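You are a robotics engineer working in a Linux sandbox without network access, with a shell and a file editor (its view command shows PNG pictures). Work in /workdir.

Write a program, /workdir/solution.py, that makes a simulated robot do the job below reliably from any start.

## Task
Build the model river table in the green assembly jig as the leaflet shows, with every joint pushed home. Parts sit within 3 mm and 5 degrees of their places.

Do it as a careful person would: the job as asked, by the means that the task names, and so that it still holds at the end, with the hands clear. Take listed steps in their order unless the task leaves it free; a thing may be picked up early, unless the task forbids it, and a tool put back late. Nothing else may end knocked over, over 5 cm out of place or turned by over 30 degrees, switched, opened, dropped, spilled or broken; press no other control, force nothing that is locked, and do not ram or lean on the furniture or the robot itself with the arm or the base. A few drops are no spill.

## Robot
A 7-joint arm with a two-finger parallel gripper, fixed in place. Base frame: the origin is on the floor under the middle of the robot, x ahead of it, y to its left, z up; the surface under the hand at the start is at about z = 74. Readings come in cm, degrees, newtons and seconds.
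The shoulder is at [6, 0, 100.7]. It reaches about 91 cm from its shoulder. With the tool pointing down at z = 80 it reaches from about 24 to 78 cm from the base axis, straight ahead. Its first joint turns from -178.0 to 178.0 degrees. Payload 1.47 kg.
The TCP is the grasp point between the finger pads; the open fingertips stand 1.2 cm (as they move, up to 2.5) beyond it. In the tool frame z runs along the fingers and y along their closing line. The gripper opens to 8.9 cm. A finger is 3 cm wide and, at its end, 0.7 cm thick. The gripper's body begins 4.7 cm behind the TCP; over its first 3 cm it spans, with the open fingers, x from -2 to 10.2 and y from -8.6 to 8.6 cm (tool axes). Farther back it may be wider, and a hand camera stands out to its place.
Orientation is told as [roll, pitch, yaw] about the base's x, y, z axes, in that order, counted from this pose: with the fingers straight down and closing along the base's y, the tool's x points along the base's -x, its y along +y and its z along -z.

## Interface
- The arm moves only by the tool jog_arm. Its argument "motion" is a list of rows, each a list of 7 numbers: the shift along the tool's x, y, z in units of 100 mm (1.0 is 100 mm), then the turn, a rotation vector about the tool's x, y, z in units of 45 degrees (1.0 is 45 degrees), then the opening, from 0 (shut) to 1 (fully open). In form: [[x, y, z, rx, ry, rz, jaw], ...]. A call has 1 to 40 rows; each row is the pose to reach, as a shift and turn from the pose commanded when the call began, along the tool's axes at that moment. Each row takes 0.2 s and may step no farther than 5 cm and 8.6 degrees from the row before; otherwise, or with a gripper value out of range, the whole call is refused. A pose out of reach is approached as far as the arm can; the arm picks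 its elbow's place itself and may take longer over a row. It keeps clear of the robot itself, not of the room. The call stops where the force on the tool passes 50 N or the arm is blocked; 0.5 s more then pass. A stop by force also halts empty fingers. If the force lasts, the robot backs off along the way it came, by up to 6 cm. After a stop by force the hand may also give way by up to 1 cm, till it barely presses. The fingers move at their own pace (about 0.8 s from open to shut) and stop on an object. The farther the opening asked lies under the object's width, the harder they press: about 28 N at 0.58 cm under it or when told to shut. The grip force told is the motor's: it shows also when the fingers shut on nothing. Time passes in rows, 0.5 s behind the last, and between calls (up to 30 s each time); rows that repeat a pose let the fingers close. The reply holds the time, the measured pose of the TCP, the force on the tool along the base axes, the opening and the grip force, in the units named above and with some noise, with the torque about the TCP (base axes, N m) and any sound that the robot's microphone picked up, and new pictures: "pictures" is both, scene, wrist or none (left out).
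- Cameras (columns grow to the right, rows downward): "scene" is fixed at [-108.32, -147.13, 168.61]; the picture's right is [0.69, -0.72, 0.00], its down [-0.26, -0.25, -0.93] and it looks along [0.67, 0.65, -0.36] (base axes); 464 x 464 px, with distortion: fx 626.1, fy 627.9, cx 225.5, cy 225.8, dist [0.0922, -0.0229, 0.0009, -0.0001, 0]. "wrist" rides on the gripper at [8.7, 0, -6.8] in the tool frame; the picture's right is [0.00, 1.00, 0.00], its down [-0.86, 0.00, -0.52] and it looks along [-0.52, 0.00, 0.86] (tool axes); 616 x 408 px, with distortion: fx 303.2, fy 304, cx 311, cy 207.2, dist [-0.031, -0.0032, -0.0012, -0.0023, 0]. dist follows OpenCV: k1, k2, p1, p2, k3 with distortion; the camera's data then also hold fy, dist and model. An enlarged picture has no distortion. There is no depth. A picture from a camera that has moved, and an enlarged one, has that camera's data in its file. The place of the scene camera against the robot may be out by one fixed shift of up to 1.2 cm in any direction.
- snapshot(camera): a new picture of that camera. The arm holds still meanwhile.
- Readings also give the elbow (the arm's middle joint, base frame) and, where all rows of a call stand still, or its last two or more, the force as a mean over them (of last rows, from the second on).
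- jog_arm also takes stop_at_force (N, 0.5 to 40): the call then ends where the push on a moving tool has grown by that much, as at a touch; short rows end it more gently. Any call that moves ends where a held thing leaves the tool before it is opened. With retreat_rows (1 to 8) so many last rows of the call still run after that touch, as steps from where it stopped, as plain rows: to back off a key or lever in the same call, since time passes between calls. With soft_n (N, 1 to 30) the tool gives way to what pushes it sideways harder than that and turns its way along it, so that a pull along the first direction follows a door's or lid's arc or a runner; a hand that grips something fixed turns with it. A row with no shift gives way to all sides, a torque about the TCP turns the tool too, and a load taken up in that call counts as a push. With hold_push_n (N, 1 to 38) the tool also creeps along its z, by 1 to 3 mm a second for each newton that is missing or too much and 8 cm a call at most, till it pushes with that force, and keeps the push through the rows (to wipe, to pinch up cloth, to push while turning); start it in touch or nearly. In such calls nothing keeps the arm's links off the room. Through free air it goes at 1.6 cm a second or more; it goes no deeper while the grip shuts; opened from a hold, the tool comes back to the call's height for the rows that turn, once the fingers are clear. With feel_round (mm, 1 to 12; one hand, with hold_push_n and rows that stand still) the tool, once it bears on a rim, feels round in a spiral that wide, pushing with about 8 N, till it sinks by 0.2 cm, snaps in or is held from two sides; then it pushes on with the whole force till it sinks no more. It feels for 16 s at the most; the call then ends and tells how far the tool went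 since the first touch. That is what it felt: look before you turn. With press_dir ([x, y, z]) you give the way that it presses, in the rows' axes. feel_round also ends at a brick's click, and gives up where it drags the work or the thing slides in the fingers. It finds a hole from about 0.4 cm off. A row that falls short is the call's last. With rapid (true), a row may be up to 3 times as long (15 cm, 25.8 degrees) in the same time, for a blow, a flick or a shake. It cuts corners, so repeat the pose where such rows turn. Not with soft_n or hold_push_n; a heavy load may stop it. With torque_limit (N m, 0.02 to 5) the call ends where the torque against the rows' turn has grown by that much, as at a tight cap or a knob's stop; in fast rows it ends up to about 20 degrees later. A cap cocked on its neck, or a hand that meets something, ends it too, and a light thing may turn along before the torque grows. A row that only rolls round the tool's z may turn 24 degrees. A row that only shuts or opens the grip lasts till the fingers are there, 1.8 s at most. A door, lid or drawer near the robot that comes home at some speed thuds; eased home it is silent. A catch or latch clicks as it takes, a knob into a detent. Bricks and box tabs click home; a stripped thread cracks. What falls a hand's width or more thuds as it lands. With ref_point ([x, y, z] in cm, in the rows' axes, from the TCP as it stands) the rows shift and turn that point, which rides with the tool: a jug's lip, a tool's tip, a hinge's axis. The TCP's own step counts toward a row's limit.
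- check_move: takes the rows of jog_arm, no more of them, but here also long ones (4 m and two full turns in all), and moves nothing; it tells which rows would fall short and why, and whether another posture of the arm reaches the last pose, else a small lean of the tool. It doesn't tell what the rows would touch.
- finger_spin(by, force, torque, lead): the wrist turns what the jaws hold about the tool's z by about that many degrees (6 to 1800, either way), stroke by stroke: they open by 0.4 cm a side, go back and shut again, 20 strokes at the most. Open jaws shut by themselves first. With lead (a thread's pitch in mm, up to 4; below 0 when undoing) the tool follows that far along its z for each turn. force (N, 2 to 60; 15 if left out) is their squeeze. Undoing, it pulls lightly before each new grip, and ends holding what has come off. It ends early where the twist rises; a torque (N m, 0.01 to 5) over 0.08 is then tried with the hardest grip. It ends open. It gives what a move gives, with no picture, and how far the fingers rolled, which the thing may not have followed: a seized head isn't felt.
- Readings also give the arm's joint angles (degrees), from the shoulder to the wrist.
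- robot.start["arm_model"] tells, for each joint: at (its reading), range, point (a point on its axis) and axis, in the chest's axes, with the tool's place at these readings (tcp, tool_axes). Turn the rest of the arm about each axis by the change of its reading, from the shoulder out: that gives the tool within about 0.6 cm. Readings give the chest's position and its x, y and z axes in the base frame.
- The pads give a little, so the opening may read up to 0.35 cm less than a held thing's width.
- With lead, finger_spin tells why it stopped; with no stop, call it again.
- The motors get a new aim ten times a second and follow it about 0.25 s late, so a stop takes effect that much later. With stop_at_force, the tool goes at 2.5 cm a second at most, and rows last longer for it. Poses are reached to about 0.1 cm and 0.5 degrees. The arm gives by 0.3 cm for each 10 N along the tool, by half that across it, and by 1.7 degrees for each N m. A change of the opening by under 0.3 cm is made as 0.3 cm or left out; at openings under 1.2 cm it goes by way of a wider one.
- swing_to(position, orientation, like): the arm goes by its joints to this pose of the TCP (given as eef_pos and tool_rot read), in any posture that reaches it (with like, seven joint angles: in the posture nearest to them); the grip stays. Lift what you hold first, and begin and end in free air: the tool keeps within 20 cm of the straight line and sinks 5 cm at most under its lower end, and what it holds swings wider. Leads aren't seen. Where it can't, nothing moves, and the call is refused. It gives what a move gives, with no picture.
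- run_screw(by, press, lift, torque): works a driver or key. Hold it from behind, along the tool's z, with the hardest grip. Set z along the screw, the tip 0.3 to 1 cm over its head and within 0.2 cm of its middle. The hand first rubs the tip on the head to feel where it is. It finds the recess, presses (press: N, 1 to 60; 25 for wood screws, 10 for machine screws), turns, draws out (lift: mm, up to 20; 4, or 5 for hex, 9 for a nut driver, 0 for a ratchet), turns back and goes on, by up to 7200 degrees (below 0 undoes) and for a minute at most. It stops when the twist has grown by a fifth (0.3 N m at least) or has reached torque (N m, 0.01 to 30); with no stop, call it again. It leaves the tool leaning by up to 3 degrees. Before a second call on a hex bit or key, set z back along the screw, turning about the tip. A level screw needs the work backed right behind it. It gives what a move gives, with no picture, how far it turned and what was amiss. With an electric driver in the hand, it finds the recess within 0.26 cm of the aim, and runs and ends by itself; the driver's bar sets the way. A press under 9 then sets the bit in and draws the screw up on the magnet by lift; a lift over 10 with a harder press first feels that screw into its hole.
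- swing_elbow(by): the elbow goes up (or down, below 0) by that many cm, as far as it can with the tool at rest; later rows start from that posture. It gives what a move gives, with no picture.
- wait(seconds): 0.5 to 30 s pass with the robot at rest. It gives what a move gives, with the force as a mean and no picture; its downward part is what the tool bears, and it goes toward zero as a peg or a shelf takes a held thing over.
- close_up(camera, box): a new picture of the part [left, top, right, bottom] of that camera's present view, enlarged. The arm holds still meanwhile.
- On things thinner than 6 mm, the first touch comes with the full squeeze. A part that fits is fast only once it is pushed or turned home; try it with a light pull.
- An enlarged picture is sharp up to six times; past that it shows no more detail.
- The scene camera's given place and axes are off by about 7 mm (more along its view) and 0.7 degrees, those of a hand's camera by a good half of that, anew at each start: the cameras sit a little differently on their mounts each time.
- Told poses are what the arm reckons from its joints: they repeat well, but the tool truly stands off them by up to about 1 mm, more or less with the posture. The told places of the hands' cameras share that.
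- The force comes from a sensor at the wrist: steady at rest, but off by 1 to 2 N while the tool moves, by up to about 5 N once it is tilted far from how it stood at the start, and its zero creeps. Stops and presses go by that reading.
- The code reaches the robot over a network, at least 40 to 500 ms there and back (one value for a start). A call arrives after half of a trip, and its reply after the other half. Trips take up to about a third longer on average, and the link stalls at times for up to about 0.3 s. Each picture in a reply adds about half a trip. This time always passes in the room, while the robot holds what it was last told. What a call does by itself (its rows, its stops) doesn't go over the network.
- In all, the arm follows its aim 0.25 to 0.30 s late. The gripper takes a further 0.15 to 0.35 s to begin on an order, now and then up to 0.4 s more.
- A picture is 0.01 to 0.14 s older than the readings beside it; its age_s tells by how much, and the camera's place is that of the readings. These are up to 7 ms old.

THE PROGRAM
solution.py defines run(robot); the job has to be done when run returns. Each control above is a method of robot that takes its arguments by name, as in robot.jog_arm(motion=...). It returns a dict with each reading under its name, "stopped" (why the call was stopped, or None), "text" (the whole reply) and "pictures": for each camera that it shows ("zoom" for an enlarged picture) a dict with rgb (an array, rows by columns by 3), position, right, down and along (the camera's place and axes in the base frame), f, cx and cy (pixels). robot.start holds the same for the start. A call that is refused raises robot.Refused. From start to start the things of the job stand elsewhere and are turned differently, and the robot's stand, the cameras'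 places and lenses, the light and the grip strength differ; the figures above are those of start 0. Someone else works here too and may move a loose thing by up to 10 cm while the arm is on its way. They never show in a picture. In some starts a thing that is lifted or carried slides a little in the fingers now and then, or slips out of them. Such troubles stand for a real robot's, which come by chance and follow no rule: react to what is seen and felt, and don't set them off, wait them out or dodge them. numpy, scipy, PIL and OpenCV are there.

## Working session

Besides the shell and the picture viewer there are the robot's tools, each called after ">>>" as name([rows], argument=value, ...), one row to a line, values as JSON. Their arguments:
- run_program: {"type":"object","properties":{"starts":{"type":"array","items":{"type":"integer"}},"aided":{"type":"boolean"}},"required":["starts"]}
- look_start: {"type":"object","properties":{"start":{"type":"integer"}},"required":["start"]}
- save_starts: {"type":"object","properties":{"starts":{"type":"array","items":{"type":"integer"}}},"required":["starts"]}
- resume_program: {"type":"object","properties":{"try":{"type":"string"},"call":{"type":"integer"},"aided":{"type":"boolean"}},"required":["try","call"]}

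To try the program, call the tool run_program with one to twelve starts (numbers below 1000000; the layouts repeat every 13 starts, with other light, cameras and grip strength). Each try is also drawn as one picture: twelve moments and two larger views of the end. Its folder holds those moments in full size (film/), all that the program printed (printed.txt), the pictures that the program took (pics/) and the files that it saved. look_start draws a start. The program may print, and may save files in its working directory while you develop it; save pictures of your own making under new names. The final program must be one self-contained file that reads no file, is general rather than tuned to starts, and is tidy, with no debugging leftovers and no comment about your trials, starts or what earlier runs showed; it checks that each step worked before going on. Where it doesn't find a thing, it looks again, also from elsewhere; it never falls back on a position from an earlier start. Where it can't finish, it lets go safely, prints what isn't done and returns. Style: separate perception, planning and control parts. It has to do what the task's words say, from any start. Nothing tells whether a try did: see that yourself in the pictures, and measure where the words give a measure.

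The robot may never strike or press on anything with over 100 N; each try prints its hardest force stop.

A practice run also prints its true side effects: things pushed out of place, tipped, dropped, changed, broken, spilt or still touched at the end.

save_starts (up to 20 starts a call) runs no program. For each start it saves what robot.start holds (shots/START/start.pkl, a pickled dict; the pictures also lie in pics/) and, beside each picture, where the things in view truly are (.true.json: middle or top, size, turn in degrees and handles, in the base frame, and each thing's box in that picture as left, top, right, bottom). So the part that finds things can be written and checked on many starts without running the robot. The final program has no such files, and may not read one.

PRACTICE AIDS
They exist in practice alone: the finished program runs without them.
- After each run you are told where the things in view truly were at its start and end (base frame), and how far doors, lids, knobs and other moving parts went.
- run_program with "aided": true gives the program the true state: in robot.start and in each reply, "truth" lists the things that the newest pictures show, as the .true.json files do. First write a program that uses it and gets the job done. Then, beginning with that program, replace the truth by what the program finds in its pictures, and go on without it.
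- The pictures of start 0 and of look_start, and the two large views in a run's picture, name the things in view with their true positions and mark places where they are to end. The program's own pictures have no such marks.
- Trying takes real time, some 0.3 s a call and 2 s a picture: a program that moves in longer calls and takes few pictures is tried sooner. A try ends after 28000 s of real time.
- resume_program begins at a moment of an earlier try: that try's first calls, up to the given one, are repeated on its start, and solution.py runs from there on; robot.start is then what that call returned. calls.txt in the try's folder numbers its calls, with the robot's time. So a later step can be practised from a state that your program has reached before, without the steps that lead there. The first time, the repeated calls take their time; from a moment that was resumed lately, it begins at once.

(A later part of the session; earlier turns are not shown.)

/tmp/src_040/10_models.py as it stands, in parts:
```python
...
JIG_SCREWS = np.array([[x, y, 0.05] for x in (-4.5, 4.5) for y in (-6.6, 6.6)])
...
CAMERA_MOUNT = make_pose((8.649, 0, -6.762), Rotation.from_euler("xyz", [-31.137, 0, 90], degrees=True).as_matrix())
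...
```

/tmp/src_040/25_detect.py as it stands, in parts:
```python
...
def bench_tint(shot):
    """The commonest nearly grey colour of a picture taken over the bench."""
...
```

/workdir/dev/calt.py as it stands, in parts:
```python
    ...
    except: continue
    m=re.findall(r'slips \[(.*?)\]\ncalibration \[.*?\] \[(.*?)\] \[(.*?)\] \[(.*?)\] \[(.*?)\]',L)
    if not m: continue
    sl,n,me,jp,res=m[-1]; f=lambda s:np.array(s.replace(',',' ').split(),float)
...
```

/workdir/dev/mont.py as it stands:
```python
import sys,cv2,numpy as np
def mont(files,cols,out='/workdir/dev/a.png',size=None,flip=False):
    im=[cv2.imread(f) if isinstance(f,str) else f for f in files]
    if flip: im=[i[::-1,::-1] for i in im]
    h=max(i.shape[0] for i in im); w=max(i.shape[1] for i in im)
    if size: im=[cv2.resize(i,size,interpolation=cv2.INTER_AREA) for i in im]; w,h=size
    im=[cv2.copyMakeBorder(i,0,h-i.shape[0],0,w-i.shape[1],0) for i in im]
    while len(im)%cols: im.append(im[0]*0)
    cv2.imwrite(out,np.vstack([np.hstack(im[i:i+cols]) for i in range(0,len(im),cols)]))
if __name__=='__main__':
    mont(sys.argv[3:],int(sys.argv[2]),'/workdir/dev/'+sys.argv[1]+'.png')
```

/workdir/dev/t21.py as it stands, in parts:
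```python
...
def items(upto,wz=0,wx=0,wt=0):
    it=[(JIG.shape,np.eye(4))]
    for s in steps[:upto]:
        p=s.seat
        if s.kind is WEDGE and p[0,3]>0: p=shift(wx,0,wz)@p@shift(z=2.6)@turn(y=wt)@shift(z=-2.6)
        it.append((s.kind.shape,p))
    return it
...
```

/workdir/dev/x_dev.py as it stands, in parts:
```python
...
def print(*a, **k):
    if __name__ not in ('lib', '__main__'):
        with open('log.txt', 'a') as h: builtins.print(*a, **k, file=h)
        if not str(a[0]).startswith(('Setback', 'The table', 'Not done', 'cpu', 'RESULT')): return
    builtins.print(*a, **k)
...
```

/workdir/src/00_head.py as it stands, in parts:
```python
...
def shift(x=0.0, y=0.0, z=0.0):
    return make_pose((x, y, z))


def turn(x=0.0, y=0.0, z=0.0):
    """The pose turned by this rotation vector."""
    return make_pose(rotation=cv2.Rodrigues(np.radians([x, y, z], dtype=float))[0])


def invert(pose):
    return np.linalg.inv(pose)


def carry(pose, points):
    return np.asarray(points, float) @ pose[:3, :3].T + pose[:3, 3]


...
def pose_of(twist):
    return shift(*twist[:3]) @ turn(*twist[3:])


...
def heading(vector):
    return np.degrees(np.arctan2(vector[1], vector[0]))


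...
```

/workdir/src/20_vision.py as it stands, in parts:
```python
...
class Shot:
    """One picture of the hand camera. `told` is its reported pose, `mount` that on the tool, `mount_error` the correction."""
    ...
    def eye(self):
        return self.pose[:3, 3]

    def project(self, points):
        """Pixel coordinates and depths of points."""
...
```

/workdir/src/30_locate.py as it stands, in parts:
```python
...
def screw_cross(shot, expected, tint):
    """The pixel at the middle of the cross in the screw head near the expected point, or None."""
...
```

```bash
cd /workdir; cat dev/lib.py | head -40; cat runs/041_start63/pics/036_wrist.json; echo; cat runs/041_start63/pics/037_zoom.json; echo; sed -n 30,50p runs/041_start63/calls.txt | cut -c1-200; cat dev/cal.py | head -40
```

```text
import glob,sys,pickle,time
sys.path.insert(0,'/workdir/dev')
exec(''.join(open(f).read() for f in sorted(glob.glob('/workdir/src/[0-9]*.py'))+['/workdir/dev/x_state.py']))
from mont import mont
np.set_printoptions(precision=3,suppress=True,linewidth=160)
X11=pose_of([0.189,0.375,-0.101,0.3,-0.11,-0.222])
def pk(f): return list(pickle.load(open(f,'rb'))['pictures'].values())[0]
def LS(n,ids,run='007_start11'): return [Shot(pk(f'/workdir/runs/{run}/{n}_{i}.pkl'),X11,8.88) for i in ids]
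def draw(shot,items,occ=(),sc=1):
    im=np.ascontiguousarray(cv2.resize(shot.rgb[...,::-1],None,fx=sc,fy=sc,interpolation=cv2.INTER_CUBIC))
    for shape,pose in items:
        v=visible_edges(shape,pose,shot,occ)
        for p in shot.project(carry(pose,shape.points[v]))[0]:
            cv2.circle(im,tuple(int(round(x)) for x in ((p+.5)*sc-.5)*16),12,(255,255,0),-1,cv2.LINE_AA,4)
    return im
def edge_report(shape,pose,shots,occ=(),sym=True):
    rows={}
    for shot in shots:
        v=visible_edges(shape,pose,shot,occ)
        if v.sum()<8: continue
        m=match_edges(shape,pose,np.eye(4),shot,v,0.08)
        tan={tuple(p):t for p,t in zip(shape.points,shape.tangents)}
        for p,o,s,sl in zip(m.points,m.offsets,m.strengths,m.slopes):
            t=tan[tuple(p)]; ax=np.argmax(np.abs(t))
            if abs(t[ax])<0.999: key=('slant',)
            else: key=('xyz'[ax],)+tuple(np.round(np.abs(np.delete(p,ax)),2))
            k=np.argmin(np.abs(o)+10*(s<0.2))
            sg=np.sign(p+1e-9)
            if s[k]>0.2 and abs(o[k])<0.12: rows.setdefault(key,[]).append((*(sl[:3]*sg),o[k]))
    for k,r in sorted(rows.items(),key=str):
        r=np.array(r)
        if len(r)>6:
            d=np.linalg.solve(r[:,:3].T@r[:,:3]+0.03*len(r)*np.eye(3),r[:,:3].T@r[:,3])
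            print('   ',k[0],np.array(k[1:]),len(r),d, ' <<<' if np.abs(d).max()>0.015 else '')
def survey_shots(s,run='010',X=np.eye(4)):
    d=pickle.load(open(f'/workdir/runs/{run}_start{s}/survey.pkl','rb'))
    out=[]
    for r in d['views']:
        out.append(Shot(r['pictures']['wrist'],X,r['finger_gap']))
    th={}
{"position": [36.56, 1.49, 96.36], "right": [-0.7501, 0.6614, -0.0034], "down": [0.5658, 0.6443, 0.5146], "along": [0.3425, 0.384, -0.8574], "f": 303.2, "cx": 311.0, "cy": 207.2, "fy": 304.0, "dist": [-0.031, -0.0032, -0.0012, -0.0023, 0], "model": "radial", "age_s": 0.043}
{"position": [36.56, 1.49, 96.36], "right": [-0.7501, 0.6614, -0.0034], "down": [0.5658, 0.6443, 0.5146], "along": [0.3425, 0.384, -0.8574], "f": 1816.1, "cx": 470.4, "cy": 418.0, "age_s": 0.043}
30 70.6 s close_up
31 70.7 s close_up
32 70.8 s close_up
33 70.9 s close_up
34 73.5 s jog_arm
35 74.4 s swing_to
36 75.2 s jog_arm
37 76.4 s jog_arm
38 76.6 s close_up
39 76.7 s close_up
40 76.8 s close_up
41 76.9 s close_up
42 80.3 s jog_arm
43 81.1 s jog_arm
44 82.2 s swing_to
45 83.0 s jog_arm
46 84.2 s jog_arm
47 84.3 s close_up
48 84.4 s close_up
49 84.5 s close_up
50 87.5 s jog_arm
import sys,pickle,glob; sys.path.insert(0,'/workdir/dev')
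from base import *
from scipy.optimize import least_squares
from scipy import ndimage as ndi
def crosses(rgb):
    f=cv2.GaussianBlur(rgb.astype(np.float32),(0,0),1.0)
    m=(f[...,0]>f[...,1]*0.99)
    m=ndi.binary_fill_holes(m)
    lab,n=ndi.label(ndi.binary_opening(m,iterations=2)); out=[]
    for i,sl in enumerate(ndi.find_objects(lab)):
        mm=lab==i+1; A=mm.sum()
        if A<100 or A>12000 or sl[0].start==0 or sl[1].start==0 or sl[0].stop==m.shape[0] or sl[1].stop==m.shape[1]: continue
        r=np.sqrt(A/np.pi); g=np.log(f.mean(2)+1)
        k=cv2.getStructuringElement(cv2.MORPH_ELLIPSE,(int(r*.6)|1,)*2)
        bh=cv2.morphologyEx(g,cv2.MORPH_BLACKHAT,k)*ndi.binary_erosion(mm,iterations=max(1,int(r*.15)))
        if bh.max()<0.3: continue
        w=np.clip((bh/bh.max()-0.3)/0.3,0,1)
        cy,cx=ndi.center_of_mass(w); out.append((cx,cy))
    return out
def cam(pic):
    R=np.c_[pic['right'],pic['down'],pic['along']]; u,s,vt=np.linalg.svd(R)
    return np.array(pic['position']),u@vt
def corr(pic,x):
    p,R=cam(pic); return p+R@x[:3],R@Rot.from_rotvec(x[3:6]).as_matrix()
def calib(pics,J,verbose=True):
    obs=[]
    for name,pic in pics:
        for c in crosses(pic['rgb']):
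            p,R=cam(pic); d=R@[(c[0]-pic['cx'])/pic['f'],(c[1]-pic['cy'])/pic['f'],1]
            P=p+d*(75-p[2])/d[2]; obs.append((name,pic,np.array(c),P))
    from scipy.cluster.hierarchy import fclusterdata
    ids=fclusterdata(np.array([o[3] for o in obs]),2,'distance')-1
    keep=[i for i in np.unique(ids) if (ids==i).sum()>3]
    obs=[(o,keep.index(i)) for o,i in zip(obs,ids) if i in keep]
    P0=np.array([np.mean([o[3] for o,i in obs if i==k],0) for k in range(len(keep))])
    def res(x):
        out=[]
        for (name,pic,c,_),i in obs:
            p,R=corr(pic,x); d=R.T@(x[9+3*i:12+3*i]-p)
            out.append(np.array([d[0]*(1+x[6])/d[2]-(c[0]-pic['cx'])/pic['f'],d[1]*(1+x[6])/d[2]-(c[1]-pic['cy'])/pic['f']])*d[2])
```

```bash
cd /workdir/dev; cat > cal2.py <<'E'
from lib import *
import json,re,os
from PIL import Image
def log(*a): pass
def pic(f):
    d=json.load(open(f[:-4]+'.json')); d['rgb']=np.array(Image.open(f).convert('RGB')); return d
def load(run):
    cache=f'/tmp/cal_{run}.pkl'
    L=open(f'/workdir/runs/{run}/log.txt').read()
    sl,mr,n,me,jp,res=re.findall(r'slips \[(.*?)\]\ncalibration \[(.*?)\] \[(.*?)\] \[(.*?)\] \[(.*?)\] \[(.*?)\]',L)[-1]
    f=lambda s:np.array(s.replace(',',' ').split(),float)
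    jig=pose_of(f(jp)); n=f(n).astype(int); mount=CAMERA_MOUNT@pose_of(f(mr))
    files=sorted(glob.glob(f'/workdir/runs/{run}/pics/*.png'),key=lambda s:int(os.path.basename(s).split('_')[0]))
    tint=bench_tint(Shot(pic([x for x in files if 'wrist' in x][0]),np.eye(4),8.88))
    first=[i for i,x in enumerate(files) if 'zoom' in x][0]-1
    views=[]; screws=carry(jig,JIG_SCREWS); ages=[]
    for x in files[first:]:
        if 'wrist' in x:
            if len(views)==len(n): break
            views.append([]); ages.append(pic(x)['age_s'])
        else:
            s=Shot(pic(x),pose_of(f(me)),8.88,mount,True)
            px=s.project(screws)[0]; k=np.argmin(np.linalg.norm(px-[308,204],axis=1))
            c=screw_cross(s,screws[k],tint)
            s.rgb=None; s._blurred={}
            if c is not None: views[-1].append((s,k,c))
    return views,jig,ages
def solve(views,jig,lw0=(0.4,)*6,lw1=(2,2,.15,.1,.1,5),lws=(.025,.025,.025,.03,.03,.03),robust=True):
    def misses(unknowns):
        mount_error, screws = pose_of(unknowns[0]), carry(jig @ pose_of(unknowns[1]), JIG_SCREWS)
        errors = []
        for view, slip in zip(views, unknowns[2:]):
            for shot, screw, pixel in view:
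                local = carry(invert(shot.tool @ pose_of(slip) @ invert(shot.tool) @ shot.told @ mount_error), screws[screw])
                errors.append(local[:2] - local[2] * (pixel - shot.middle) / shot.focal)
        return np.array(errors)
    leeway = np.array([lw0,lw1] + [lws] * len(views))
    scaled = np.zeros(leeway.size)
    for scale in (20, 3):
        scaled = least_squares(lambda x: np.r_[misses(x.reshape(-1, 6) * leeway).ravel() / 0.007, x], scaled, loss="cauchy" if robust else 'linear', f_scale=scale).x
    u = scaled.reshape(-1, 6) * leeway
    return u,jig@pose_of(u[1]),np.linalg.norm(misses(u),axis=1)
if __name__=='__main__':
  for run in sys.argv[1:]:
    views,jig,ages=load(run)
    flat=shift(*jig[:2,3],74.9)@turn(z=heading(jig[:3,0]))
    print(run,[len(v) for v in views],ages)
    for kw in ({},dict(lw1=(2,2,.03,.05,.05,5),robust=False)):
        u,J,m=solve(views,flat,**kw)
        print(' me',u[0],'jig',J[:3,3],np.degrees(J[:2,2]),'miss',np.percentile(m,[50,100]))
        print(np.array([np.r_[v[0][0].tool[:3,:3]@s[:3],v[0][0].tool[:3,:3]@s[3:],v[0][0].tool[:3,3]] for v,s in zip(views,u[2:]) if v]))
E
python3 cal2.py 041_start63 040_start50 040_start54 041_start64
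```

```text
041_start63 [3, 4, 3, 4, 3, 4, 4, 4] [0.043, 0.016, 0.021, 0.024, 0.032, 0.022, 0.02, 0.036]
 me [ 0.133 -0.301 -0.837 -0.203 -0.285  0.236] jig [51.223  3.309 75.203] [-0.784  0.126] miss [0.005 0.016]
[[-0.012 -0.052 -0.078 -0.004  0.021 -0.009 42.291  7.929 89.577]
 [ 0.028  0.043  0.035  0.007 -0.012 -0.003 57.242 -5.455 89.638]
 [-0.055 -0.081  0.018 -0.02   0.009 -0.021 55.141 12.712 89.275]
 [ 0.034  0.032  0.012  0.025 -0.021 -0.012 45.84  -5.66  89.002]
 [-0.046  0.032  0.019  0.01   0.002  0.    59.003 -3.414 89.298]
 [-0.024 -0.042 -0.053 -0.026  0.035  0.012 44.749 10.673 89.016]
 [-0.009  0.092 -0.02   0.033  0.016 -0.007 45.24  -5.285 89.576]
 [ 0.031 -0.024  0.009 -0.004 -0.01   0.027 59.12   9.152 89.664]]
 me [ 0.138 -0.394 -0.657 -0.218 -0.279  0.243] jig [51.223  3.309 75.002] [-0.606  0.107] miss [0.008 0.021]
[[-0.004 -0.069 -0.078  0.002  0.057 -0.016 42.291  7.929 89.577]
 [ 0.049  0.053  0.03   0.015  0.006 -0.04  57.242 -5.455 89.638]
 [-0.079 -0.034  0.02  -0.019  0.045 -0.019 55.141 12.712 89.275]
 [ 0.074  0.005  0.012  0.02  -0.001 -0.052 45.84  -5.66  89.002]
 [-0.073 -0.006  0.028  0.006  0.035  0.008 59.003 -3.414 89.298]
 [ 0.004 -0.007 -0.056 -0.004  0.066  0.05  44.749 10.673 89.016]
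 [-0.016  0.098 -0.038  0.048  0.051 -0.012 45.24  -5.285 89.576]
 [ 0.046 -0.042  0.011 -0.01   0.006  0.061 59.12   9.152 89.664]]
040_start50 [4, 4, 3, 4, 3, 4, 4, 4] [0.113, 0.104, 0.12, 0.094, 0.1, 0.09, 0.11, 0.117]
 me [ 0.278  0.025  0.47  -0.264 -0.717  0.074] jig [50.719  3.042 75.087] [0.167 0.236] miss [0.005 0.013]
[[-0.017 -0.001  0.028 -0.001 -0.003 -0.012 41.697  8.277 89.586]
 [-0.001 -0.008  0.031  0.004 -0.004  0.03  56.736 -4.864 89.564]
 [-0.007  0.016 -0.035  0.017  0.015  0.046 54.402 13.203 89.255]
 [ 0.029 -0.008  0.057 -0.003 -0.026  0.    45.351 -5.354 89.002]
 [ 0.058 -0.051 -0.026 -0.047 -0.049 -0.067 58.478 -2.85  89.357]
 [-0.046  0.022 -0.059  0.034  0.031  0.007 44.082 11.1   89.034]
 [ 0.019 -0.019  0.04   0.003 -0.004 -0.01  44.794 -4.829 89.578]
 [-0.018  0.032 -0.052  0.02  -0.011 -0.036 58.48   9.769 89.595]]
 me [ 0.277 -0.029  0.581 -0.272 -0.702  0.051] jig [50.716  3.046 74.965] [0.14 0.17] miss [0.005 0.013]
[[-0.029 -0.013  0.028  0.002 -0.005 -0.018 41.697  8.277 89.586]
 [ 0.012  0.005  0.03   0.015 -0.015  0.033 56.736 -4.864 89.564]
 [-0.032  0.042 -0.045  0.033  0.019  0.039 54.402 13.203 89.255]
 [ 0.053 -0.028  0.048  0.003 -0.045 -0.001 45.351 -5.354 89.002]
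 [ 0.037 -0.063 -0.032 -0.04  -0.03  -0.053 58.478 -2.85  89.357]
 [-0.032  0.045 -0.062  0.055  0.022  0.005 44.082 11.1   89.034]
 [ 0.006 -0.013  0.039  0.013 -0.005 -0.011 44.794 -4.829 89.578]
 [-0.015  0.024 -0.05   0.028 -0.016 -0.033 58.48   9.769 89.595]]
040_start54 [4, 2, 0, 2, 0, 2, 4, 2, 4, 0, 1, 0, 0, 2, 2] [0.045, 0.039, 0.043, 0.054, 0.036, 0.051, 0.031, 0.038, 0.024, 0.052, 0.046, 0.032, 0.048, 0.031, 0.028]
 me [-0.102 -0.434  0.004 -0.256 -0.068  0.484] jig [47.876 38.257 74.996] [0.181 0.087] miss [0.01  0.028]
[[ 0.034  0.049 -0.014 -0.005 -0.004  0.008 38.011 36.578 89.586]
 [ 0.039 -0.02  -0.011 -0.006 -0.01  -0.009 57.954 35.539 89.62 ]
 [ 0.012 -0.027  0.01   0.009  0.009 -0.032 49.205 28.096 88.991]
 [ 0.011 -0.009  0.011 -0.009 -0.014  0.033 38.193 40.292 88.966]
 [-0.028  0.002  0.038  0.017 -0.011  0.004 48.55  28.178 89.618]
 [-0.039  0.006 -0.031  0.006  0.013  0.034 50.394 48.073 89.68 ]
 [-0.012 -0.001  0.009 -0.002 -0.014 -0.014 40.592 30.604 93.158]
 [-0.037 -0.004 -0.013  0.001  0.018 -0.005 40.991 45.984 93.331]
 [ 0.017  0.014 -0.004  0.011  0.    -0.    37.355 37.703 92.244]
 [ 0.002 -0.    -0.002  0.003  0.002 -0.011 44.943 47.753 93.559]]
 me [-0.101 -0.476  0.053 -0.291 -0.072  0.477] jig [47.876 38.255 74.929] [0.111 0.043] miss [0.01  0.025]
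[[ 0.03   0.04  -0.02  -0.004 -0.012  0.01  38.011 36.578 89.586]
 [ 0.039 -0.01  -0.015 -0.006 -0.016 -0.011 57.954 35.539 89.62 ]
 [ 0.022 -0.029  0.006  0.008  0.008 -0.04  49.205 28.096 88.991]
 [ 0.014 -0.001  0.014 -0.007 -0.018  0.037 38.193 40.292 88.966]
 [-0.038 -0.008  0.046  0.029 -0.015 -0.008 48.55  28.178 89.618]
 [-0.029  0.005 -0.036  0.007  0.013  0.042 50.394 48.073 89.68 ]
 [-0.013 -0.012  0.004 -0.006 -0.025 -0.007 40.592 30.604 93.158]
 [-0.047 -0.012 -0.012 -0.003  0.026 -0.012 40.991 45.984 93.331]
 [ 0.016  0.023 -0.004  0.015  0.001  0.002 37.355 37.703 92.244]
 [ 0.007  0.002 -0.003  0.005  0.001 -0.011 44.943 47.753 93.559]]
041_start64 [4, 4, 3, 4, 3, 4, 4, 4] [0.098, 0.104, 0.091, 0.104, 0.115, 0.107, 0.088, 0.114]
 me [-0.33   0.17   0.681 -0.029 -0.169  0.099] jig [50.883  3.239 74.866] [-0.096 -0.072] miss [0.003 0.011]
[[-0.001 -0.005 -0.017  0.001  0.008 -0.011 42.185  8.628 89.634]
 [ 0.011  0.007  0.009  0.002 -0.007 -0.013 57.357 -4.405 89.612]
 [-0.008 -0.009  0.025 -0.013 -0.005 -0.014 54.895 13.665 89.274]
 [-0.012  0.001  0.009  0.005 -0.001  0.016 45.926 -4.908 89.001]
 [ 0.003  0.02  -0.008  0.007  0.006  0.003 59.043 -2.404 89.327]
 [ 0.002 -0.001 -0.006 -0.008  0.009  0.018 44.545 11.397 89.011]
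 [-0.005  0.003 -0.018 -0.     0.016  0.003 45.378 -4.521 89.624]
 [ 0.01  -0.015  0.007 -0.005 -0.008 -0.002 58.977 10.182 89.669]]
 me [-0.33   0.179  0.66  -0.03  -0.169  0.102] jig [50.883  3.239 74.888] [-0.08  -0.055] miss [0.003 0.011]
[[ 0.001 -0.003 -0.018 -0.     0.009 -0.01  42.185  8.628 89.634]
 [ 0.008  0.004  0.009 -0.    -0.003 -0.015 57.357 -4.405 89.612]
 [-0.003 -0.012  0.028 -0.016 -0.005 -0.013 54.895 13.665 89.274]
 [-0.016  0.005  0.011  0.004  0.004  0.014 45.926 -4.908 89.001]
 [ 0.006  0.023 -0.008  0.008  0.007  0.001 59.043 -2.404 89.327]
 [-0.001 -0.006 -0.005 -0.013  0.014  0.021 44.545 11.397 89.011]
 [-0.003  0.002 -0.018 -0.002  0.018  0.003 45.378 -4.521 89.624]
 [ 0.008 -0.013  0.008 -0.007 -0.005 -0.001 58.977 10.182 89.669]]
```

```bash
cd /workdir; for r in 038_start37 040_start50 041_start63; do echo == $r; sed -n 1,45p runs/$r/log.txt | cut -c1-170; done; grep -n JIG_SCREWS src/10_models.py; ls runs/041_start63 | grep -v pkl
```

```text
== 038_start37
identified jig [50.26  3.98 74.75] 0.47 0.51 0.36
identified jig [50.27  3.96 74.75] 0.44 0.47 0.29
identified walnut half [47.62 25.52 74.8 ] 0.71 0.76 0.33
identified foot rail [36.53  3.54 75.03] 0.61 0.82 0.16
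identified walnut half [47.28 43.24 74.8 ] 0.59 0.64 0.3
identified bearer [ 49.36 -44.2   75.55] 0.53 0.69 0.44
identified foot [ 36.24 -39.36  75.3 ] 0.48 0.6 0.36
identified river [47.6  34.91 74.8 ] 0.44 0.75 0.51
identified slotted block [ 57.04 -26.48  75.  ] 0.43 0.56 0.4
identified stretcher [26.28 13.77 75.1 ] 0.41 0.61 0.28
identified bearer [ 42.29 -23.12  75.55] 0.38 0.52 0.18
identified foot [ 28.63 -22.51  75.3 ] 0.31 0.44 0.34
slips [0.06 0.08 0.14 0.04 0.03 0.05]
calibration [ 0.01 -0.01  0.    0.03  0.01 -0.01] [2, 4, 2, 2, 3, 4, 4, 4] [0.03 0.49 0.33 0.15 0.33 0.08] [ 50.77   3.27  74.85   0.03   0.09 -89.96] [0.   0.   0.01]
identified walnut half [48.11 25.26 74.8 ] 0.81 0.88 0.68
identified foot rail [36.25  3.15 75.03] 0.75 0.92 0.46
identified walnut half [48.02 43.24 74.8 ] 0.7 0.75 0.64
identified bearer [ 49.37 -44.83  75.55] 0.6 0.79 0.68
identified foot [ 36.15 -39.89  75.3 ] 0.55 0.68 0.55
identified bearer [ 42.54 -23.6   75.55] 0.55 0.74 0.6
identified slotted block [ 57.21 -27.04  75.  ] 0.54 0.7 0.51
identified stretcher [26.93 13.69 75.1 ] 0.48 0.7 0.42
identified river [48.12 34.79 74.8 ] 0.48 0.82 0.76
identified foot [ 28.5 -23.   75.3] 0.46 0.62 0.52
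[c90]
==== step 0 foot t 125.0
[k1] sight foot [-0.13 -0.03 -0.04  0.    0.01 -0.26] 0.87 0.82
at grip foot 0.0 4.2 True [-0.02 -0.05 -0.   -0.1   0.29  0.04] 0.6 0.49 [-0.04 -0.01 -0.02 -0.03  0.13 -0.02]
shut 2.59 2.6 26.6 [-0.2, -0.3, 0.1]
[k2] hold [ 0.03 -0.04 -0.    0.01  0.04 -0.03] 0.83 0.81
[k3] hold [ 0.01 -0.01  0.    0.01  0.01  0.09] 0.83 0.72
hover (0, 0) [-0.03  0.01 -0.02 -0.05 -0.1  -0.05]
stopped: stopped in row 13: the force on the tool changed by as much as was asked; the commanded pose now lies on the row's line, as far along as the tool got 0.22 0.13 [
down 0.02 [-0.02  0.    0.22 -0.05 -0.1  -0.05] [-0.3, -0.1, -0.1]
[k4] inspect foot [-0.01  0.03  0.01 -0.04  0.19  0.02] 0.86 0.79 250.6 0.01
[c139]
==== step 1 foot t 208.8
[k5] sight foot [ 0.06 -0.14 -0.06  0.    0.01 -0.03] 0.77 0.72
at grip foot 0.0 4.2 True [ 0.06  0.01 -0.05  0.   -0.01 -0.07] 0.67 0.56 [ 0.02 -0.03  0.01 -0.02  0.1  -0.05]
shut 2.59 2.6 26.8 [-0.2, -0.4, -0.4]
[k6] hold [ 0.02 -0.01  0.01  0.01  0.06  0.02] 0.8 0.64
[k7] hold [-0.01 -0.    0.01  0.    0.04 -0.01] 0.87 0.82
hover (0, 0) [-0.03  0.    0.    0.27  0.15 -0.33]
stopped: stopped in row 10: the force on the tool changed by as much as was asked; the commanded pose now lies on the row's line, as far along as the tool got 0.77 0.36 [
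down 0.56 [ 0.02 -0.03  0.76  0.27  0.15 -0.23] [0.1, -0.4, -0.4]
== 040_start50
identified jig [50.6   3.32 74.75] 0.5 0.69 0.61
identified jig [50.63  3.34 74.75] 0.57 0.6 0.51
identified walnut half [48.17 25.2  74.8 ] 0.88 0.93 0.82
identified walnut half [48.11 43.18 74.8 ] 0.78 0.83 0.71
identified foot rail [36.21  2.99 75.03] 0.72 0.94 0.56
identified bearer [ 49.48 -44.98  75.55] 0.67 0.84 0.75
identified bearer [ 42.6  -23.76  75.55] 0.67 0.86 0.73
identified foot [ 36.25 -40.04  75.3 ] 0.63 0.79 0.7
identified slotted block [ 57.3  -27.26  75.  ] 0.54 0.73 0.43
identified river [48.14 34.72 74.8 ] 0.54 0.91 0.77
identified stretcher [27.05 13.57 75.1 ] 0.52 0.83 0.54
identified foot [ 28.49 -23.19  75.3 ] 0.51 0.77 0.65
slips [0.18 0.33 0.43 0.38 0.12 0.26]
calibration [ 0.   -0.01  0.   -0.06 -0.01 -0.16] [4, 4, 3, 4, 3, 4, 4, 4] [ 0.28  0.02  0.47 -0.27 -0.72  0.07] [ 50.72   3.04  75.09  -0.31  -0.05 -90.03] [0.   0.01 0.
identified walnut half [48.18 24.73 74.8 ] 0.82 0.88 0.71
identified walnut half [48.27 42.68 74.8 ] 0.74 0.81 0.7
identified foot rail [35.97  2.71 75.03] 0.71 0.93 0.46
identified bearer [ 42.23 -23.91  75.55] 0.66 0.87 0.75
identified bearer [ 48.96 -45.06  75.55] 0.64 0.83 0.71
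identified foot [ 35.84 -40.08  75.3 ] 0.62 0.78 0.69
identified river [48.16 34.24 74.8 ] 0.53 0.89 0.8
identified slotted block [ 56.86 -27.54  75.  ] 0.51 0.68 0.44
identified foot [ 28.17 -23.27  75.3 ] 0.5 0.75 0.64
identified stretcher [27.05 13.25 75.1 ] 0.49 0.83 0.55
[c90]
==== step 0 foot t 128.2
[k1] sight foot [ 0.11 -0.2   0.13  0.01  0.01  0.15] 0.94 0.9
at grip foot 0.0 4.2 True [ 0.    0.01 -0.02  0.01 -0.11  0.07] 0.05 0.01 [-0.06 -0.27  0.02  0.51 -0.13  0.65]
Setback: the fingers missed the foot.
[c105]
loose foot rail 0.9 0.6 464.4 0.25
loose bearer 0.7 0.68 870.0 0.16
loose foot 0.63 0.56 599.6 0.24
[k2] search foot 6 [np.float32(0.97)] [0.75 0.75 0.75 0.58 0.58 0.58 0.58 0.52]
[k3] found [ 32.55 -30.72  75.52   0.     0.03 -98.18] [-0. -0.  1.] 0.84 0.75
[c155]
==== step 0 foot t 272.7
[k4] sight foot [ 0.01  0.03 -0.05  0.01 -0.03  0.05] 0.94 0.92
at grip foot 0.0 4.2 True [-0.   -0.05  0.02  0.1   0.21  0.17] 0.7 0.61 [-0.06  0.05  0.02  0.02 -0.08 -0.03]
shut 2.59 2.6 19.9 [0.0, -0.1, 0.1]
[k5] hold [ 0.04 -0.04  0.01  0.03 -0.    0.67] 0.88 0.81
RESULT plan {6: 0.6, 4: 0.3468587597128865}
[k6] hold [-0.    0.   -0.    0.03  0.02 -0.02] 0.91 0.87
hover (0, 0) [-0.   -0.01 -0.02 -0.09 -0.03  0.15]
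stopped: stopped in row 13: the force on the tool changed by as much as was asked; the commanded pose now lies on the row's line, as far along as the tool got 0.17 0.18 [
== 041_start63
identified jig [51.1   2.84 74.75] 0.47 0.61 0.48
identified jig [51.19  2.83 74.75] 0.43 0.49 0.36
identified walnut half [48.92 25.   74.8 ] 0.73 0.86 0.48
identified walnut half [49.16 43.3  74.8 ] 0.65 0.73 0.44
identified foot rail [35.99  2.56 75.03] 0.64 0.88 0.21
identified bearer [ 49.71 -45.69  75.55] 0.51 0.71 0.43
identified foot [ 36.25 -40.65  75.3 ] 0.47 0.6 0.35
identified slotted block [ 57.64 -27.86  75.  ] 0.45 0.62 0.37
identified bearer [ 43.26 -24.19  75.55] 0.45 0.63 0.17
identified stretcher [27.98 13.46 75.1 ] 0.44 0.74 0.29
identified river [48.94 34.63 74.8 ] 0.38 0.7 0.27
identified foot [ 28.51 -23.77  75.3 ] 0.32 0.5 0.42
slips [0.38 0.49 0.4  0.18 0.21 0.12]
calibration [ 0.01  0.    0.01 -0.03  0.05  0.03] [3, 4, 3, 4, 3, 4, 4, 4] [ 0.13 -0.3  -0.84 -0.2  -0.28  0.24] [ 51.22   3.31  75.2    0.52  -0.71 -89.77] [0.01 0.01 0.
identified walnut half [48.67 25.28 74.8 ] 0.85 0.92 0.78
identified walnut half [48.63 43.39 74.8 ] 0.77 0.83 0.71
identified foot rail [36.65  2.96 75.03] 0.73 0.93 0.47
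identified bearer [ 49.78 -45.34  75.55] 0.64 0.83 0.73
identified foot [ 36.48 -40.34  75.3 ] 0.62 0.77 0.66
identified bearer [ 42.92 -23.98  75.55] 0.6 0.82 0.68
identified slotted block [ 57.7  -27.46  75.  ] 0.56 0.75 0.6
identified river [48.68 34.85 74.8 ] 0.53 0.87 0.81
identified stretcher [27.34 13.64 75.1 ] 0.49 0.78 0.48
identified foot [ 28.76 -23.36  75.3 ] 0.49 0.71 0.58
[c90]
==== step 0 foot t 119.4
[k1] sight foot [-0.03 -0.07  0.13 -0.    0.03  0.37] 0.85 0.7
at grip foot 0.0 4.2 True [ 0.01 -0.01 -0.    0.1  -0.23  0.15] 0.65 0.58 [-0.01 -0.05  0.02 -0.53  0.7   0.05]
shut 2.6 2.6 22.2 [0.0, -0.1, 0.2]
[k2] hold [-0.05  0.01 -0.03  0.09  0.23 -0.02] 0.86 0.8
[k3] hold [ 0.01 -0.   -0.01  0.07  0.14  0.13] 0.87 0.77
hover (0, 0) [-0.01  0.02 -0.03  0.01  0.12 -0.2 ]
stopped: stopped in row 13: the force on the tool changed by as much as was asked; the commanded pose now lies on the row's line, as far along as the tool got 0.2 0.27 [0
down -0.0 [ 0.02  0.    0.2   0.01 -0.18 -0.2 ] [0.2, -0.1, 0.3]
[k4] inspect foot [ 0.06 -0.    0.02 -0.02 -0.09 -0.26] 0.88 0.73 204.6 0.01
[c138]
==== step 1 foot t 201.7
[k5] sight foot [ 0.12  0.03  0.32 -0.01 -0.05  0.3 ] 0.81 0.74
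at grip foot 0.0 4.2 True [ 0.01 -0.03  0.   -0.01 -0.25 -0.18] 0.67 0.57 [-0.04  0.02  0.04 -0.45 -0.41 -0.02]
shut 2.6 2.6 21.7 [0.0, -0.1, 0.2]
[k6] hold [ 0.04  0.01 -0.03  0.11 -0.22 -0.39] 0.82 0.66
[k7] hold [ 0.01 -0.01 -0.01  0.06 -0.1   0.09] 0.85 0.82
hover (0, 0) [ 0.    0.11 -0.   -0.01 -0.05  0.18]
stopped: stopped in row 10: the force on the tool changed by as much as was asked; the commanded pose now lies on the row's line, as far along as the tool got 0.84 0.27 [
down 0.68 [-0.02  0.02  0.88 -0.11 -0.05  0.18] [0.8, 2.0, 0.7]
122:JIG_SCREWS = np.array([[x, y, 0.05] for x in (-4.5, 4.5) for y in (-6.6, 6.6)])
calls.txt
film
film.png
log.txt
pics
printed.txt
solution.py
```

>>> save_starts(starts=[63,50,37])

```text
shots/63: start.pkl, pics/000_scene.true.json, pics/000_wrist.true.json
shots/50: start.pkl, pics/000_scene.true.json, pics/000_wrist.true.json
shots/37: start.pkl, pics/000_scene.true.json, pics/000_wrist.true.json
```

```bash
cd /workdir; grep -E "pressed|sight|down|wedge over" runs/041_start63/log.txt | cut -c1-150 | head -70
```

```text
[k1] sight foot [-0.03 -0.07  0.13 -0.    0.03  0.37] 0.85 0.7
down -0.0 [ 0.02  0.    0.2   0.01 -0.18 -0.2 ] [0.2, -0.1, 0.3]
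[k5] sight foot [ 0.12  0.03  0.32 -0.01 -0.05  0.3 ] 0.81 0.74
down 0.68 [-0.02  0.02  0.88 -0.11 -0.05  0.18] [0.8, 2.0, 0.7]
down 0.75 [-0.03  0.09  0.95 -0.08 -0.08  0.02] [0.3, 0.0, 0.0]
down 0.76 [-0.03  0.11  0.96 -0.11  0.01  0.02] [0.1, -0.2, 0.2]
down 0.05 [-0.02  0.04  0.25 -0.21  0.04  0.02] [-0.2, -0.2, 0.3]
[k15] sight foot rail [ 0.02 -0.08  0.06 -0.   -0.02  0.41] 0.98 0.96
down 1.13 [-0.01  0.04  1.33 -0.1   0.39 -0.04] [0.1, 0.2, -0.4]
down 1.43 [-0.05 -0.01  1.63  0.03  0.07 -0.13] [-1.0, 0.7, 1.0]
down 1.37 [-0.03 -0.05  1.58  0.05 -0.14 -0.15] [-0.4, 0.2, -0.4]
down 1.39 [-0.03 -0.02  1.59 -0.04 -0.06 -0.03] [-0.3, 0.4, 0.9]
down 1.55 [ 0.01  0.    1.75 -0.03 -0.17 -0.16] [0.1, 0.0, 0.3]
down 0.19 [-0.03  0.    0.39  0.19 -0.38 -0.06] [0.4, -0.2, 0.4]
[k30] sight leg [ 0.55  0.04  0.04 -0.85 -2.36  0.23] 0.68 0.55
down 1.42 [-0.08  0.04  1.62  0.35  0.15 -0.15] [-0.1, 0.3, 0.4]
down 1.4 [-0.02 -0.02  1.6   0.07 -0.16 -0.2 ] [-0.1, 0.2, 0.5]
down 1.43 [-0.04  0.06  1.63  0.02  0.12 -0.22] [0.0, 0.3, 0.2]
down 1.46 [-0.06  0.01  1.66  0.02  0.19 -0.29] [-0.1, 0.2, 0.6]
down 1.31 [ 0.09  0.06  1.51  0.21 -0.35  0.22] [-2.1, 0.7, 1.1]
down 0.13 [-0.03  0.03  0.33  0.2   0.05  0.25] [-0.1, 0.4, 0.5]
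[k44] sight leg [ 0.26  0.09  0.31 -0.41 -1.42  0.16] 0.77 0.66
down 1.29 [-0.05  0.02  1.49 -0.05  0.02 -0.12] [0.1, 0.8, 0.2]
down 1.28 [-0.03 -0.02  1.48 -0.2   0.01 -0.05] [0.0, 0.6, 0.6]
down 1.31 [-0.02  0.12  1.51  0.32 -0.15  0.09] [0.2, 0.6, 0.4]
down 1.31 [ 0.02  0.1   1.51  0.35 -0.12  0.17] [-0.1, 0.5, 0.5]
down 1.31 [-0.02  0.11  1.5   0.31 -0.1   0.28] [-0.1, 0.2, 0.5]
down 1.22 [-0.03  0.11  1.42  0.33 -0.09  0.23] [-0.3, 0.6, -0.3]
down 1.36 [-0.02  0.05  1.55  0.33  0.12  0.13] [0.0, 0.4, 0.4]
down 1.34 [ 0.04  0.02  1.54  0.13 -0.23  0.2 ] [-0.1, 0.1, 0.2]
down 1.34 [ 0.02  0.04  1.54  0.14 -0.31  0.27] [-0.1, 0.5, 0.8]
down 1.37 [ 0.09  0.05  1.57  0.17 -0.36  0.19] [0.1, 0.3, 0.8]
[k71] sight leg [-0.01 -0.09  0.11  0.11 -0.18  0.28] 0.57 0.38
down 0.03 [-0.01  0.06  0.22  0.11  0.05  0.15] [-0.6, 0.2, 0.5]
[k75] sight stretcher [ 0.11 -0.15  0.07 -0.   -0.01  0.09] 0.95 0.73
down 0.06 [0.03 0.01 0.26 0.23 0.12 0.02] [0.4, 0.8, 0.4]
[k85] sight wedge [-0.01  0.04  0.44  0.77 -1.37 -2.92] 0.66 0.53
wedge over -0.19 0 [  10.56    0.07    8.27   -5.6    -0.87 -179.36] [-0.6, 0.9, 0.6]
wedge down False [  10.57    0.09    7.75   -5.6    -0.87 -179.36] [-0.5, 0.7, 0.9]
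wedge over -0.15 0 [  10.64    0.06    8.26   -6.07   -0.57 -179.38] [-0.4, 0.9, 0.5]
wedge down True [  10.63    0.06    5.27   -6.07   -0.57 -179.38] [-0.2, 1.1, 0.8]
[k97] sight wedge [ 0.18  0.05  0.01  0.75 -0.19 -0.02] 0.9 0.5
wedge over -0.19 0 [-10.41   0.04   8.18  -0.16  -3.01   0.23] [0.3, 0.7, 0.2]
wedge down False [-10.38   0.08   7.91  -0.16  -3.01   0.23] [0.2, 0.9, 0.6]
wedge over -0.15 0 [-10.48   0.12   8.28  -0.16  -3.01   0.24] [0.6, 0.8, 0.4]
wedge down False [-10.49   0.11   7.96  -0.16  -3.01   0.24] [0.4, 1.0, 0.4]
wedge over -0.11 0 [-10.5    0.1    8.24   0.24  -3.8    0.16] [0.3, 0.8, 0.4]
wedge down True [-10.51   0.05   5.23   0.24  -3.8    0.16] [0.3, 1.1, 0.5]
pressed 0.39 -0.08 [-0.2, 1.1, 0.0]
[k112] sight bearer [ 0.13 -0.01  0.29 -0.03 -0.06  0.14] 0.67 0.61
down -0.0 [-0.05  0.01  0.2   0.06 -0.03  0.1 ] [-0.2, 1.2, -0.1]
[k116] sight bearer [ 0.16 -0.07  0.27 -0.   -0.03  0.24] 0.78 0.66
down 0.01 [ 0.04  0.08  0.22  0.06  0.13 -0.05] [0.2, 2.0, 0.3]
[k130] sight walnut half [-0.15  0.11  0.08 -0.01 -0.03  0.41] 0.75 0.56
down 0.04 [ 0.    0.04  0.08 -0.11  0.31  0.03] [0.2, 1.4, 0.0]
[k136] sight walnut half [-0.2   0.08  0.18  0.    0.03  0.33] 0.82 0.6
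down 0.11 [-0.03 -0.03  0.15 -0.27  0.34 -0.15] [-0.2, 2.4, 0.6]
[k142] sight river [-0.18  0.2   0.11  0.01 -0.18  0.63] 0.47 0.26
down 0.06 [ 0.01  0.    0.06  0.3  -0.    0.24] [-0.4, 1.6, -2.1]
```

```bash
cd /workdir; python3 - <<'E'
import json,pickle
for s in (63,50,37):
    d=pickle.load(open(f'shots/{s}/start.pkl','rb'))
    print(s,{k:v for k,v in d.items() if k not in('pictures','text','arm_model')})
    t=json.load(open(f'shots/{s}/pics/000_scene.true.json'))
    th=t if isinstance(t,list) else t.get('things',t)
    for x in th[:30]:
        print('  ',{k:v for k,v in x.items() if k!='box'})
E
```

```text
63 {'stopped': None, 'time_s': 0.0, 'eef_pos': [46.26, -2.48, 99.74], 'tool_rot': [0.3, 0.2, 0.2], 'contact_force': [0.0, 0.0, 0.0], 'wrist_torque': [0.0, 0.0, 0.0], 'finger_gap': 8.87, 'gripper_force': 0.1, 'joint angles': [82.0, 62.0, -116.6, 121.3, 52.5, 95.7, 132.0], 'elbow': [14.11, 23.89, 116.49], 'chest position': [-0.02, 0.0, 100.7], 'chest axes': [[1.0, 0.0004, 0.0], [-0.0004, 1.0, 0.0], [0.0, 0.0, 1.0]]}
   {'name': 'table foot', 'centre': [36.2, -40.1, 75.3], 'size': [2.6, 12.0, 2.6], 'yaw': 88.0, 'tilt': 0, 'foot_top_z': [74.0, 76.6]}
   {'name': 'table leg', 'centre': [57.3, -19.8, 80.5], 'size': [1.2, 9.4, 11.4], 'yaw': -90.0, 'tilt': 0, 'foot_top_z': [74.8, 86.1]}
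   {'name': 'tusk wedge', 'centre': [57.3, -30.1, 77.4], 'size': [1.7, 0.7, 5.2], 'yaw': -90.0, 'tilt': 0, 'foot_top_z': [74.8, 80.0]}
   {'name': 'top bearer', 'centre': [42.6, -23.8, 75.6], 'size': [2.6, 13.6, 3.2], 'yaw': 124.0, 'tilt': 0, 'foot_top_z': [74.0, 77.2]}
   {'name': 'walnut top half', 'centre': [48.3, 25.2, 74.8], 'size': [30.0, 6.3, 1.6], 'yaw': 0.0, 'tilt': 0, 'foot_top_z': [74.0, 75.6]}
   {'name': 'table foot', 'centre': [28.5, -23.2, 75.3], 'size': [2.6, 12.0, 2.6], 'yaw': 173.0, 'tilt': 0, 'foot_top_z': [74.0, 76.6]}
   {'name': 'table leg', 'centre': [57.3, -24.8, 80.5], 'size': [1.2, 9.4, 11.4], 'yaw': -90.0, 'tilt': 0, 'foot_top_z': [74.8, 86.1]}
   {'name': 'tusk wedge', 'centre': [57.3, -34.5, 77.4], 'size': [1.7, 0.7, 5.2], 'yaw': -90.0, 'tilt': 0, 'foot_top_z': [74.8, 80.0]}
   {'name': 'top bearer', 'centre': [49.4, -45.1, 75.6], 'size': [2.6, 13.6, 3.2], 'yaw': -135.0, 'tilt': 0, 'foot_top_z': [74.0, 77.2]}
   {'name': 'walnut top half', 'centre': [48.3, 43.2, 74.8], 'size': [30.0, 6.3, 1.6], 'yaw': 0.0, 'tilt': 0, 'foot_top_z': [74.0, 75.6]}
   {'name': 'foot rail', 'centre': [36.3, 3.0, 75.0], 'size': [24.0, 1.6, 2.0], 'yaw': -67.0, 'tilt': 0, 'foot_top_z': [74.0, 76.1]}
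   {'name': 'slotted stretcher', 'centre': [27.1, 13.6, 75.1], 'size': [27.0, 2.4, 2.2], 'yaw': 96.0, 'tilt': 0, 'foot_top_z': [74.0, 76.2]}
   {'name': 'resin river', 'centre': [48.3, 34.7, 74.8], 'size': [30.0, 5.5, 1.6], 'yaw': 0.0, 'tilt': 0, 'foot_top_z': [74.0, 75.6]}
   {'name': 'leaflet', 'centre': [76.7, 3.2, 87.3], 'size': [42.0, 19.3, 26.5], 'yaw': -90.0, 'tilt': 0, 'foot_top_z': [74.0, 100.5]}
   {'name': 'slotted block', 'centre': [57.3, -27.3, 75.0], 'size': [20.0, 8.0, 2.0], 'yaw': -90.0, 'tilt': 0, 'foot_top_z': [74.0, 76.0]}
50 {'stopped': None, 'time_s': 0.0, 'eef_pos': [46.02, -4.22, 98.15], 'tool_rot': [0.1, 0.3, 0.3], 'contact_force': [0.0, 0.0, 0.0], 'wrist_torque': [0.0, 0.0, 0.0], 'finger_gap': 8.88, 'gripper_force': 0.0, 'joint angles': [80.8, 61.5, -114.9, 123.4, 52.7, 92.9, 129.7], 'elbow': [14.69, 23.59, 116.59], 'chest position': [0.03, -0.02, 100.7], 'chest axes': [[1.0, 0.0004, 0.0], [-0.0004, 1.0, 0.0], [0.0, 0.0, 1.0]]}
   {'name': 'table foot', 'centre': [36.2, -40.1, 75.3], 'size': [2.6, 12.0, 2.6], 'yaw': 88.0, 'tilt': 0, 'foot_top_z': [74.0, 76.6]}
   {'name': 'table leg', 'centre': [57.3, -19.8, 80.5], 'size': [1.2, 9.4, 11.4], 'yaw': -90.0, 'tilt': 0, 'foot_top_z': [74.8, 86.1]}
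   {'name': 'tusk wedge', 'centre': [57.3, -30.1, 77.4], 'size': [1.7, 0.7, 5.2], 'yaw': -90.0, 'tilt': 0, 'foot_top_z': [74.8, 80.0]}
   {'name': 'top bearer', 'centre': [42.6, -23.8, 75.6], 'size': [2.6, 13.6, 3.2], 'yaw': 124.0, 'tilt': 0, 'foot_top_z': [74.0, 77.2]}
   {'name': 'walnut top half', 'centre': [48.3, 25.2, 74.8], 'size': [30.0, 6.3, 1.6], 'yaw': 0.0, 'tilt': 0, 'foot_top_z': [74.0, 75.6]}
   {'name': 'table foot', 'centre': [28.5, -23.2, 75.3], 'size': [2.6, 12.0, 2.6], 'yaw': 173.0, 'tilt': 0, 'foot_top_z': [74.0, 76.6]}
   {'name': 'table leg', 'centre': [57.3, -24.8, 80.5], 'size': [1.2, 9.4, 11.4], 'yaw': -90.0, 'tilt': 0, 'foot_top_z': [74.8, 86.1]}
   {'name': 'tusk wedge', 'centre': [57.3, -34.5, 77.4], 'size': [1.7, 0.7, 5.2], 'yaw': -90.0, 'tilt': 0, 'foot_top_z': [74.8, 80.0]}
   {'name': 'top bearer', 'centre': [49.4, -45.1, 75.6], 'size': [2.6, 13.6, 3.2], 'yaw': -135.0, 'tilt': 0, 'foot_top_z': [74.0, 77.2]}
   {'name': 'walnut top half', 'centre': [48.3, 43.2, 74.8], 'size': [30.0, 6.3, 1.6], 'yaw': 0.0, 'tilt': 0, 'foot_top_z': [74.0, 75.6]}
   {'name': 'foot rail', 'centre': [36.3, 3.0, 75.0], 'size': [24.0, 1.6, 2.0], 'yaw': -67.0, 'tilt': 0, 'foot_top_z': [74.0, 76.1]}
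   {'name': 'slotted stretcher', 'centre': [27.1, 13.6, 75.1], 'size': [27.0, 2.4, 2.2], 'yaw': 96.0, 'tilt': 0, 'foot_top_z': [74.0, 76.2]}
   {'name': 'resin river', 'centre': [48.3, 34.7, 74.8], 'size': [30.0, 5.5, 1.6], 'yaw': 0.0, 'tilt': 0, 'foot_top_z': [74.0, 75.6]}
   {'name': 'leaflet', 'centre': [76.7, 3.2, 87.3], 'size': [42.0, 19.3, 26.5], 'yaw': -90.0, 'tilt': 0, 'foot_top_z': [74.0, 100.5]}
   {'name': 'slotted block', 'centre': [57.3, -27.3, 75.0], 'size': [20.0, 8.0, 2.0], 'yaw': -90.0, 'tilt': 0, 'foot_top_z': [74.0, 76.0]}
37 {'stopped': None, 'time_s': 0.0, 'eef_pos': [52.87, 2.69, 101.81], 'tool_rot': [0.0, 0.0, 0.0], 'contact_force': [0.0, 0.0, 0.0], 'wrist_torque': [0.0, 0.0, 0.0], 'finger_gap': 8.88, 'gripper_force': 0.1, 'joint angles': [99.9, -33.5, -79.1, 108.4, -33.3, 80.6, -150.9], 'elbow': [13.71, -14.19, 125.7], 'chest position': [-0.01, 0.0, 100.7], 'chest axes': [[1.0, 0.0004, 0.0], [-0.0004, 1.0, 0.0], [0.0, 0.0, 1.0]]}
   {'name': 'table foot', 'centre': [36.2, -40.1, 75.3], 'size': [2.6, 12.0, 2.6], 'yaw': 88.0, 'tilt': 0, 'foot_top_z': [74.0, 76.6]}
   {'name': 'table leg', 'centre': [57.3, -19.8, 80.5], 'size': [1.2, 9.4, 11.4], 'yaw': -90.0, 'tilt': 0, 'foot_top_z': [74.8, 86.1]}
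   {'name': 'tusk wedge', 'centre': [57.3, -30.1, 77.4], 'size': [1.7, 0.7, 5.2], 'yaw': -90.0, 'tilt': 0, 'foot_top_z': [74.8, 80.0]}
   {'name': 'top bearer', 'centre': [42.6, -23.8, 75.6], 'size': [2.6, 13.6, 3.2], 'yaw': 124.0, 'tilt': 0, 'foot_top_z': [74.0, 77.2]}
   {'name': 'walnut top half', 'centre': [48.3, 25.2, 74.8], 'size': [30.0, 6.3, 1.6], 'yaw': 0.0, 'tilt': 0, 'foot_top_z': [74.0, 75.6]}
   {'name': 'table foot', 'centre': [28.5, -23.2, 75.3], 'size': [2.6, 12.0, 2.6], 'yaw': 173.0, 'tilt': 0, 'foot_top_z': [74.0, 76.6]}
   {'name': 'table leg', 'centre': [57.3, -24.8, 80.5], 'size': [1.2, 9.4, 11.4], 'yaw': -90.0, 'tilt': 0, 'foot_top_z': [74.8, 86.1]}
   {'name': 'tusk wedge', 'centre': [57.3, -34.5, 77.4], 'size': [1.7, 0.7, 5.2], 'yaw': -90.0, 'tilt': 0, 'foot_top_z': [74.8, 80.0]}
   {'name': 'top bearer', 'centre': [49.4, -45.1, 75.6], 'size': [2.6, 13.6, 3.2], 'yaw': -135.0, 'tilt': 0, 'foot_top_z': [74.0, 77.2]}
   {'name': 'walnut top half', 'centre': [48.3, 43.2, 74.8], 'size': [30.0, 6.3, 1.6], 'yaw': 0.0, 'tilt': 0, 'foot_top_z': [74.0, 75.6]}
   {'name': 'foot rail', 'centre': [36.3, 3.0, 75.0], 'size': [24.0, 1.6, 2.0], 'yaw': -67.0, 'tilt': 0, 'foot_top_z': [74.0, 76.1]}
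   {'name': 'slotted stretcher', 'centre': [27.1, 13.6, 75.1], 'size': [27.0, 2.4, 2.2], 'yaw': 96.0, 'tilt': 0, 'foot_top_z': [74.0, 76.2]}
   {'name': 'resin river', 'centre': [48.3, 34.7, 74.8], 'size': [30.0, 5.5, 1.6], 'yaw': 0.0, 'tilt': 0, 'foot_top_z': [74.0, 75.6]}
   {'name': 'leaflet', 'centre': [76.7, 3.2, 87.3], 'size': [42.0, 19.3, 26.5], 'yaw': -90.0, 'tilt': 0, 'foot_top_z': [74.0, 100.5]}
   {'name': 'slotted block', 'centre': [57.3, -27.3, 75.0], 'size': [20.0, 8.0, 2.0], 'yaw': -90.0, 'tilt': 0, 'foot_top_z': [74.0, 76.0]}
```

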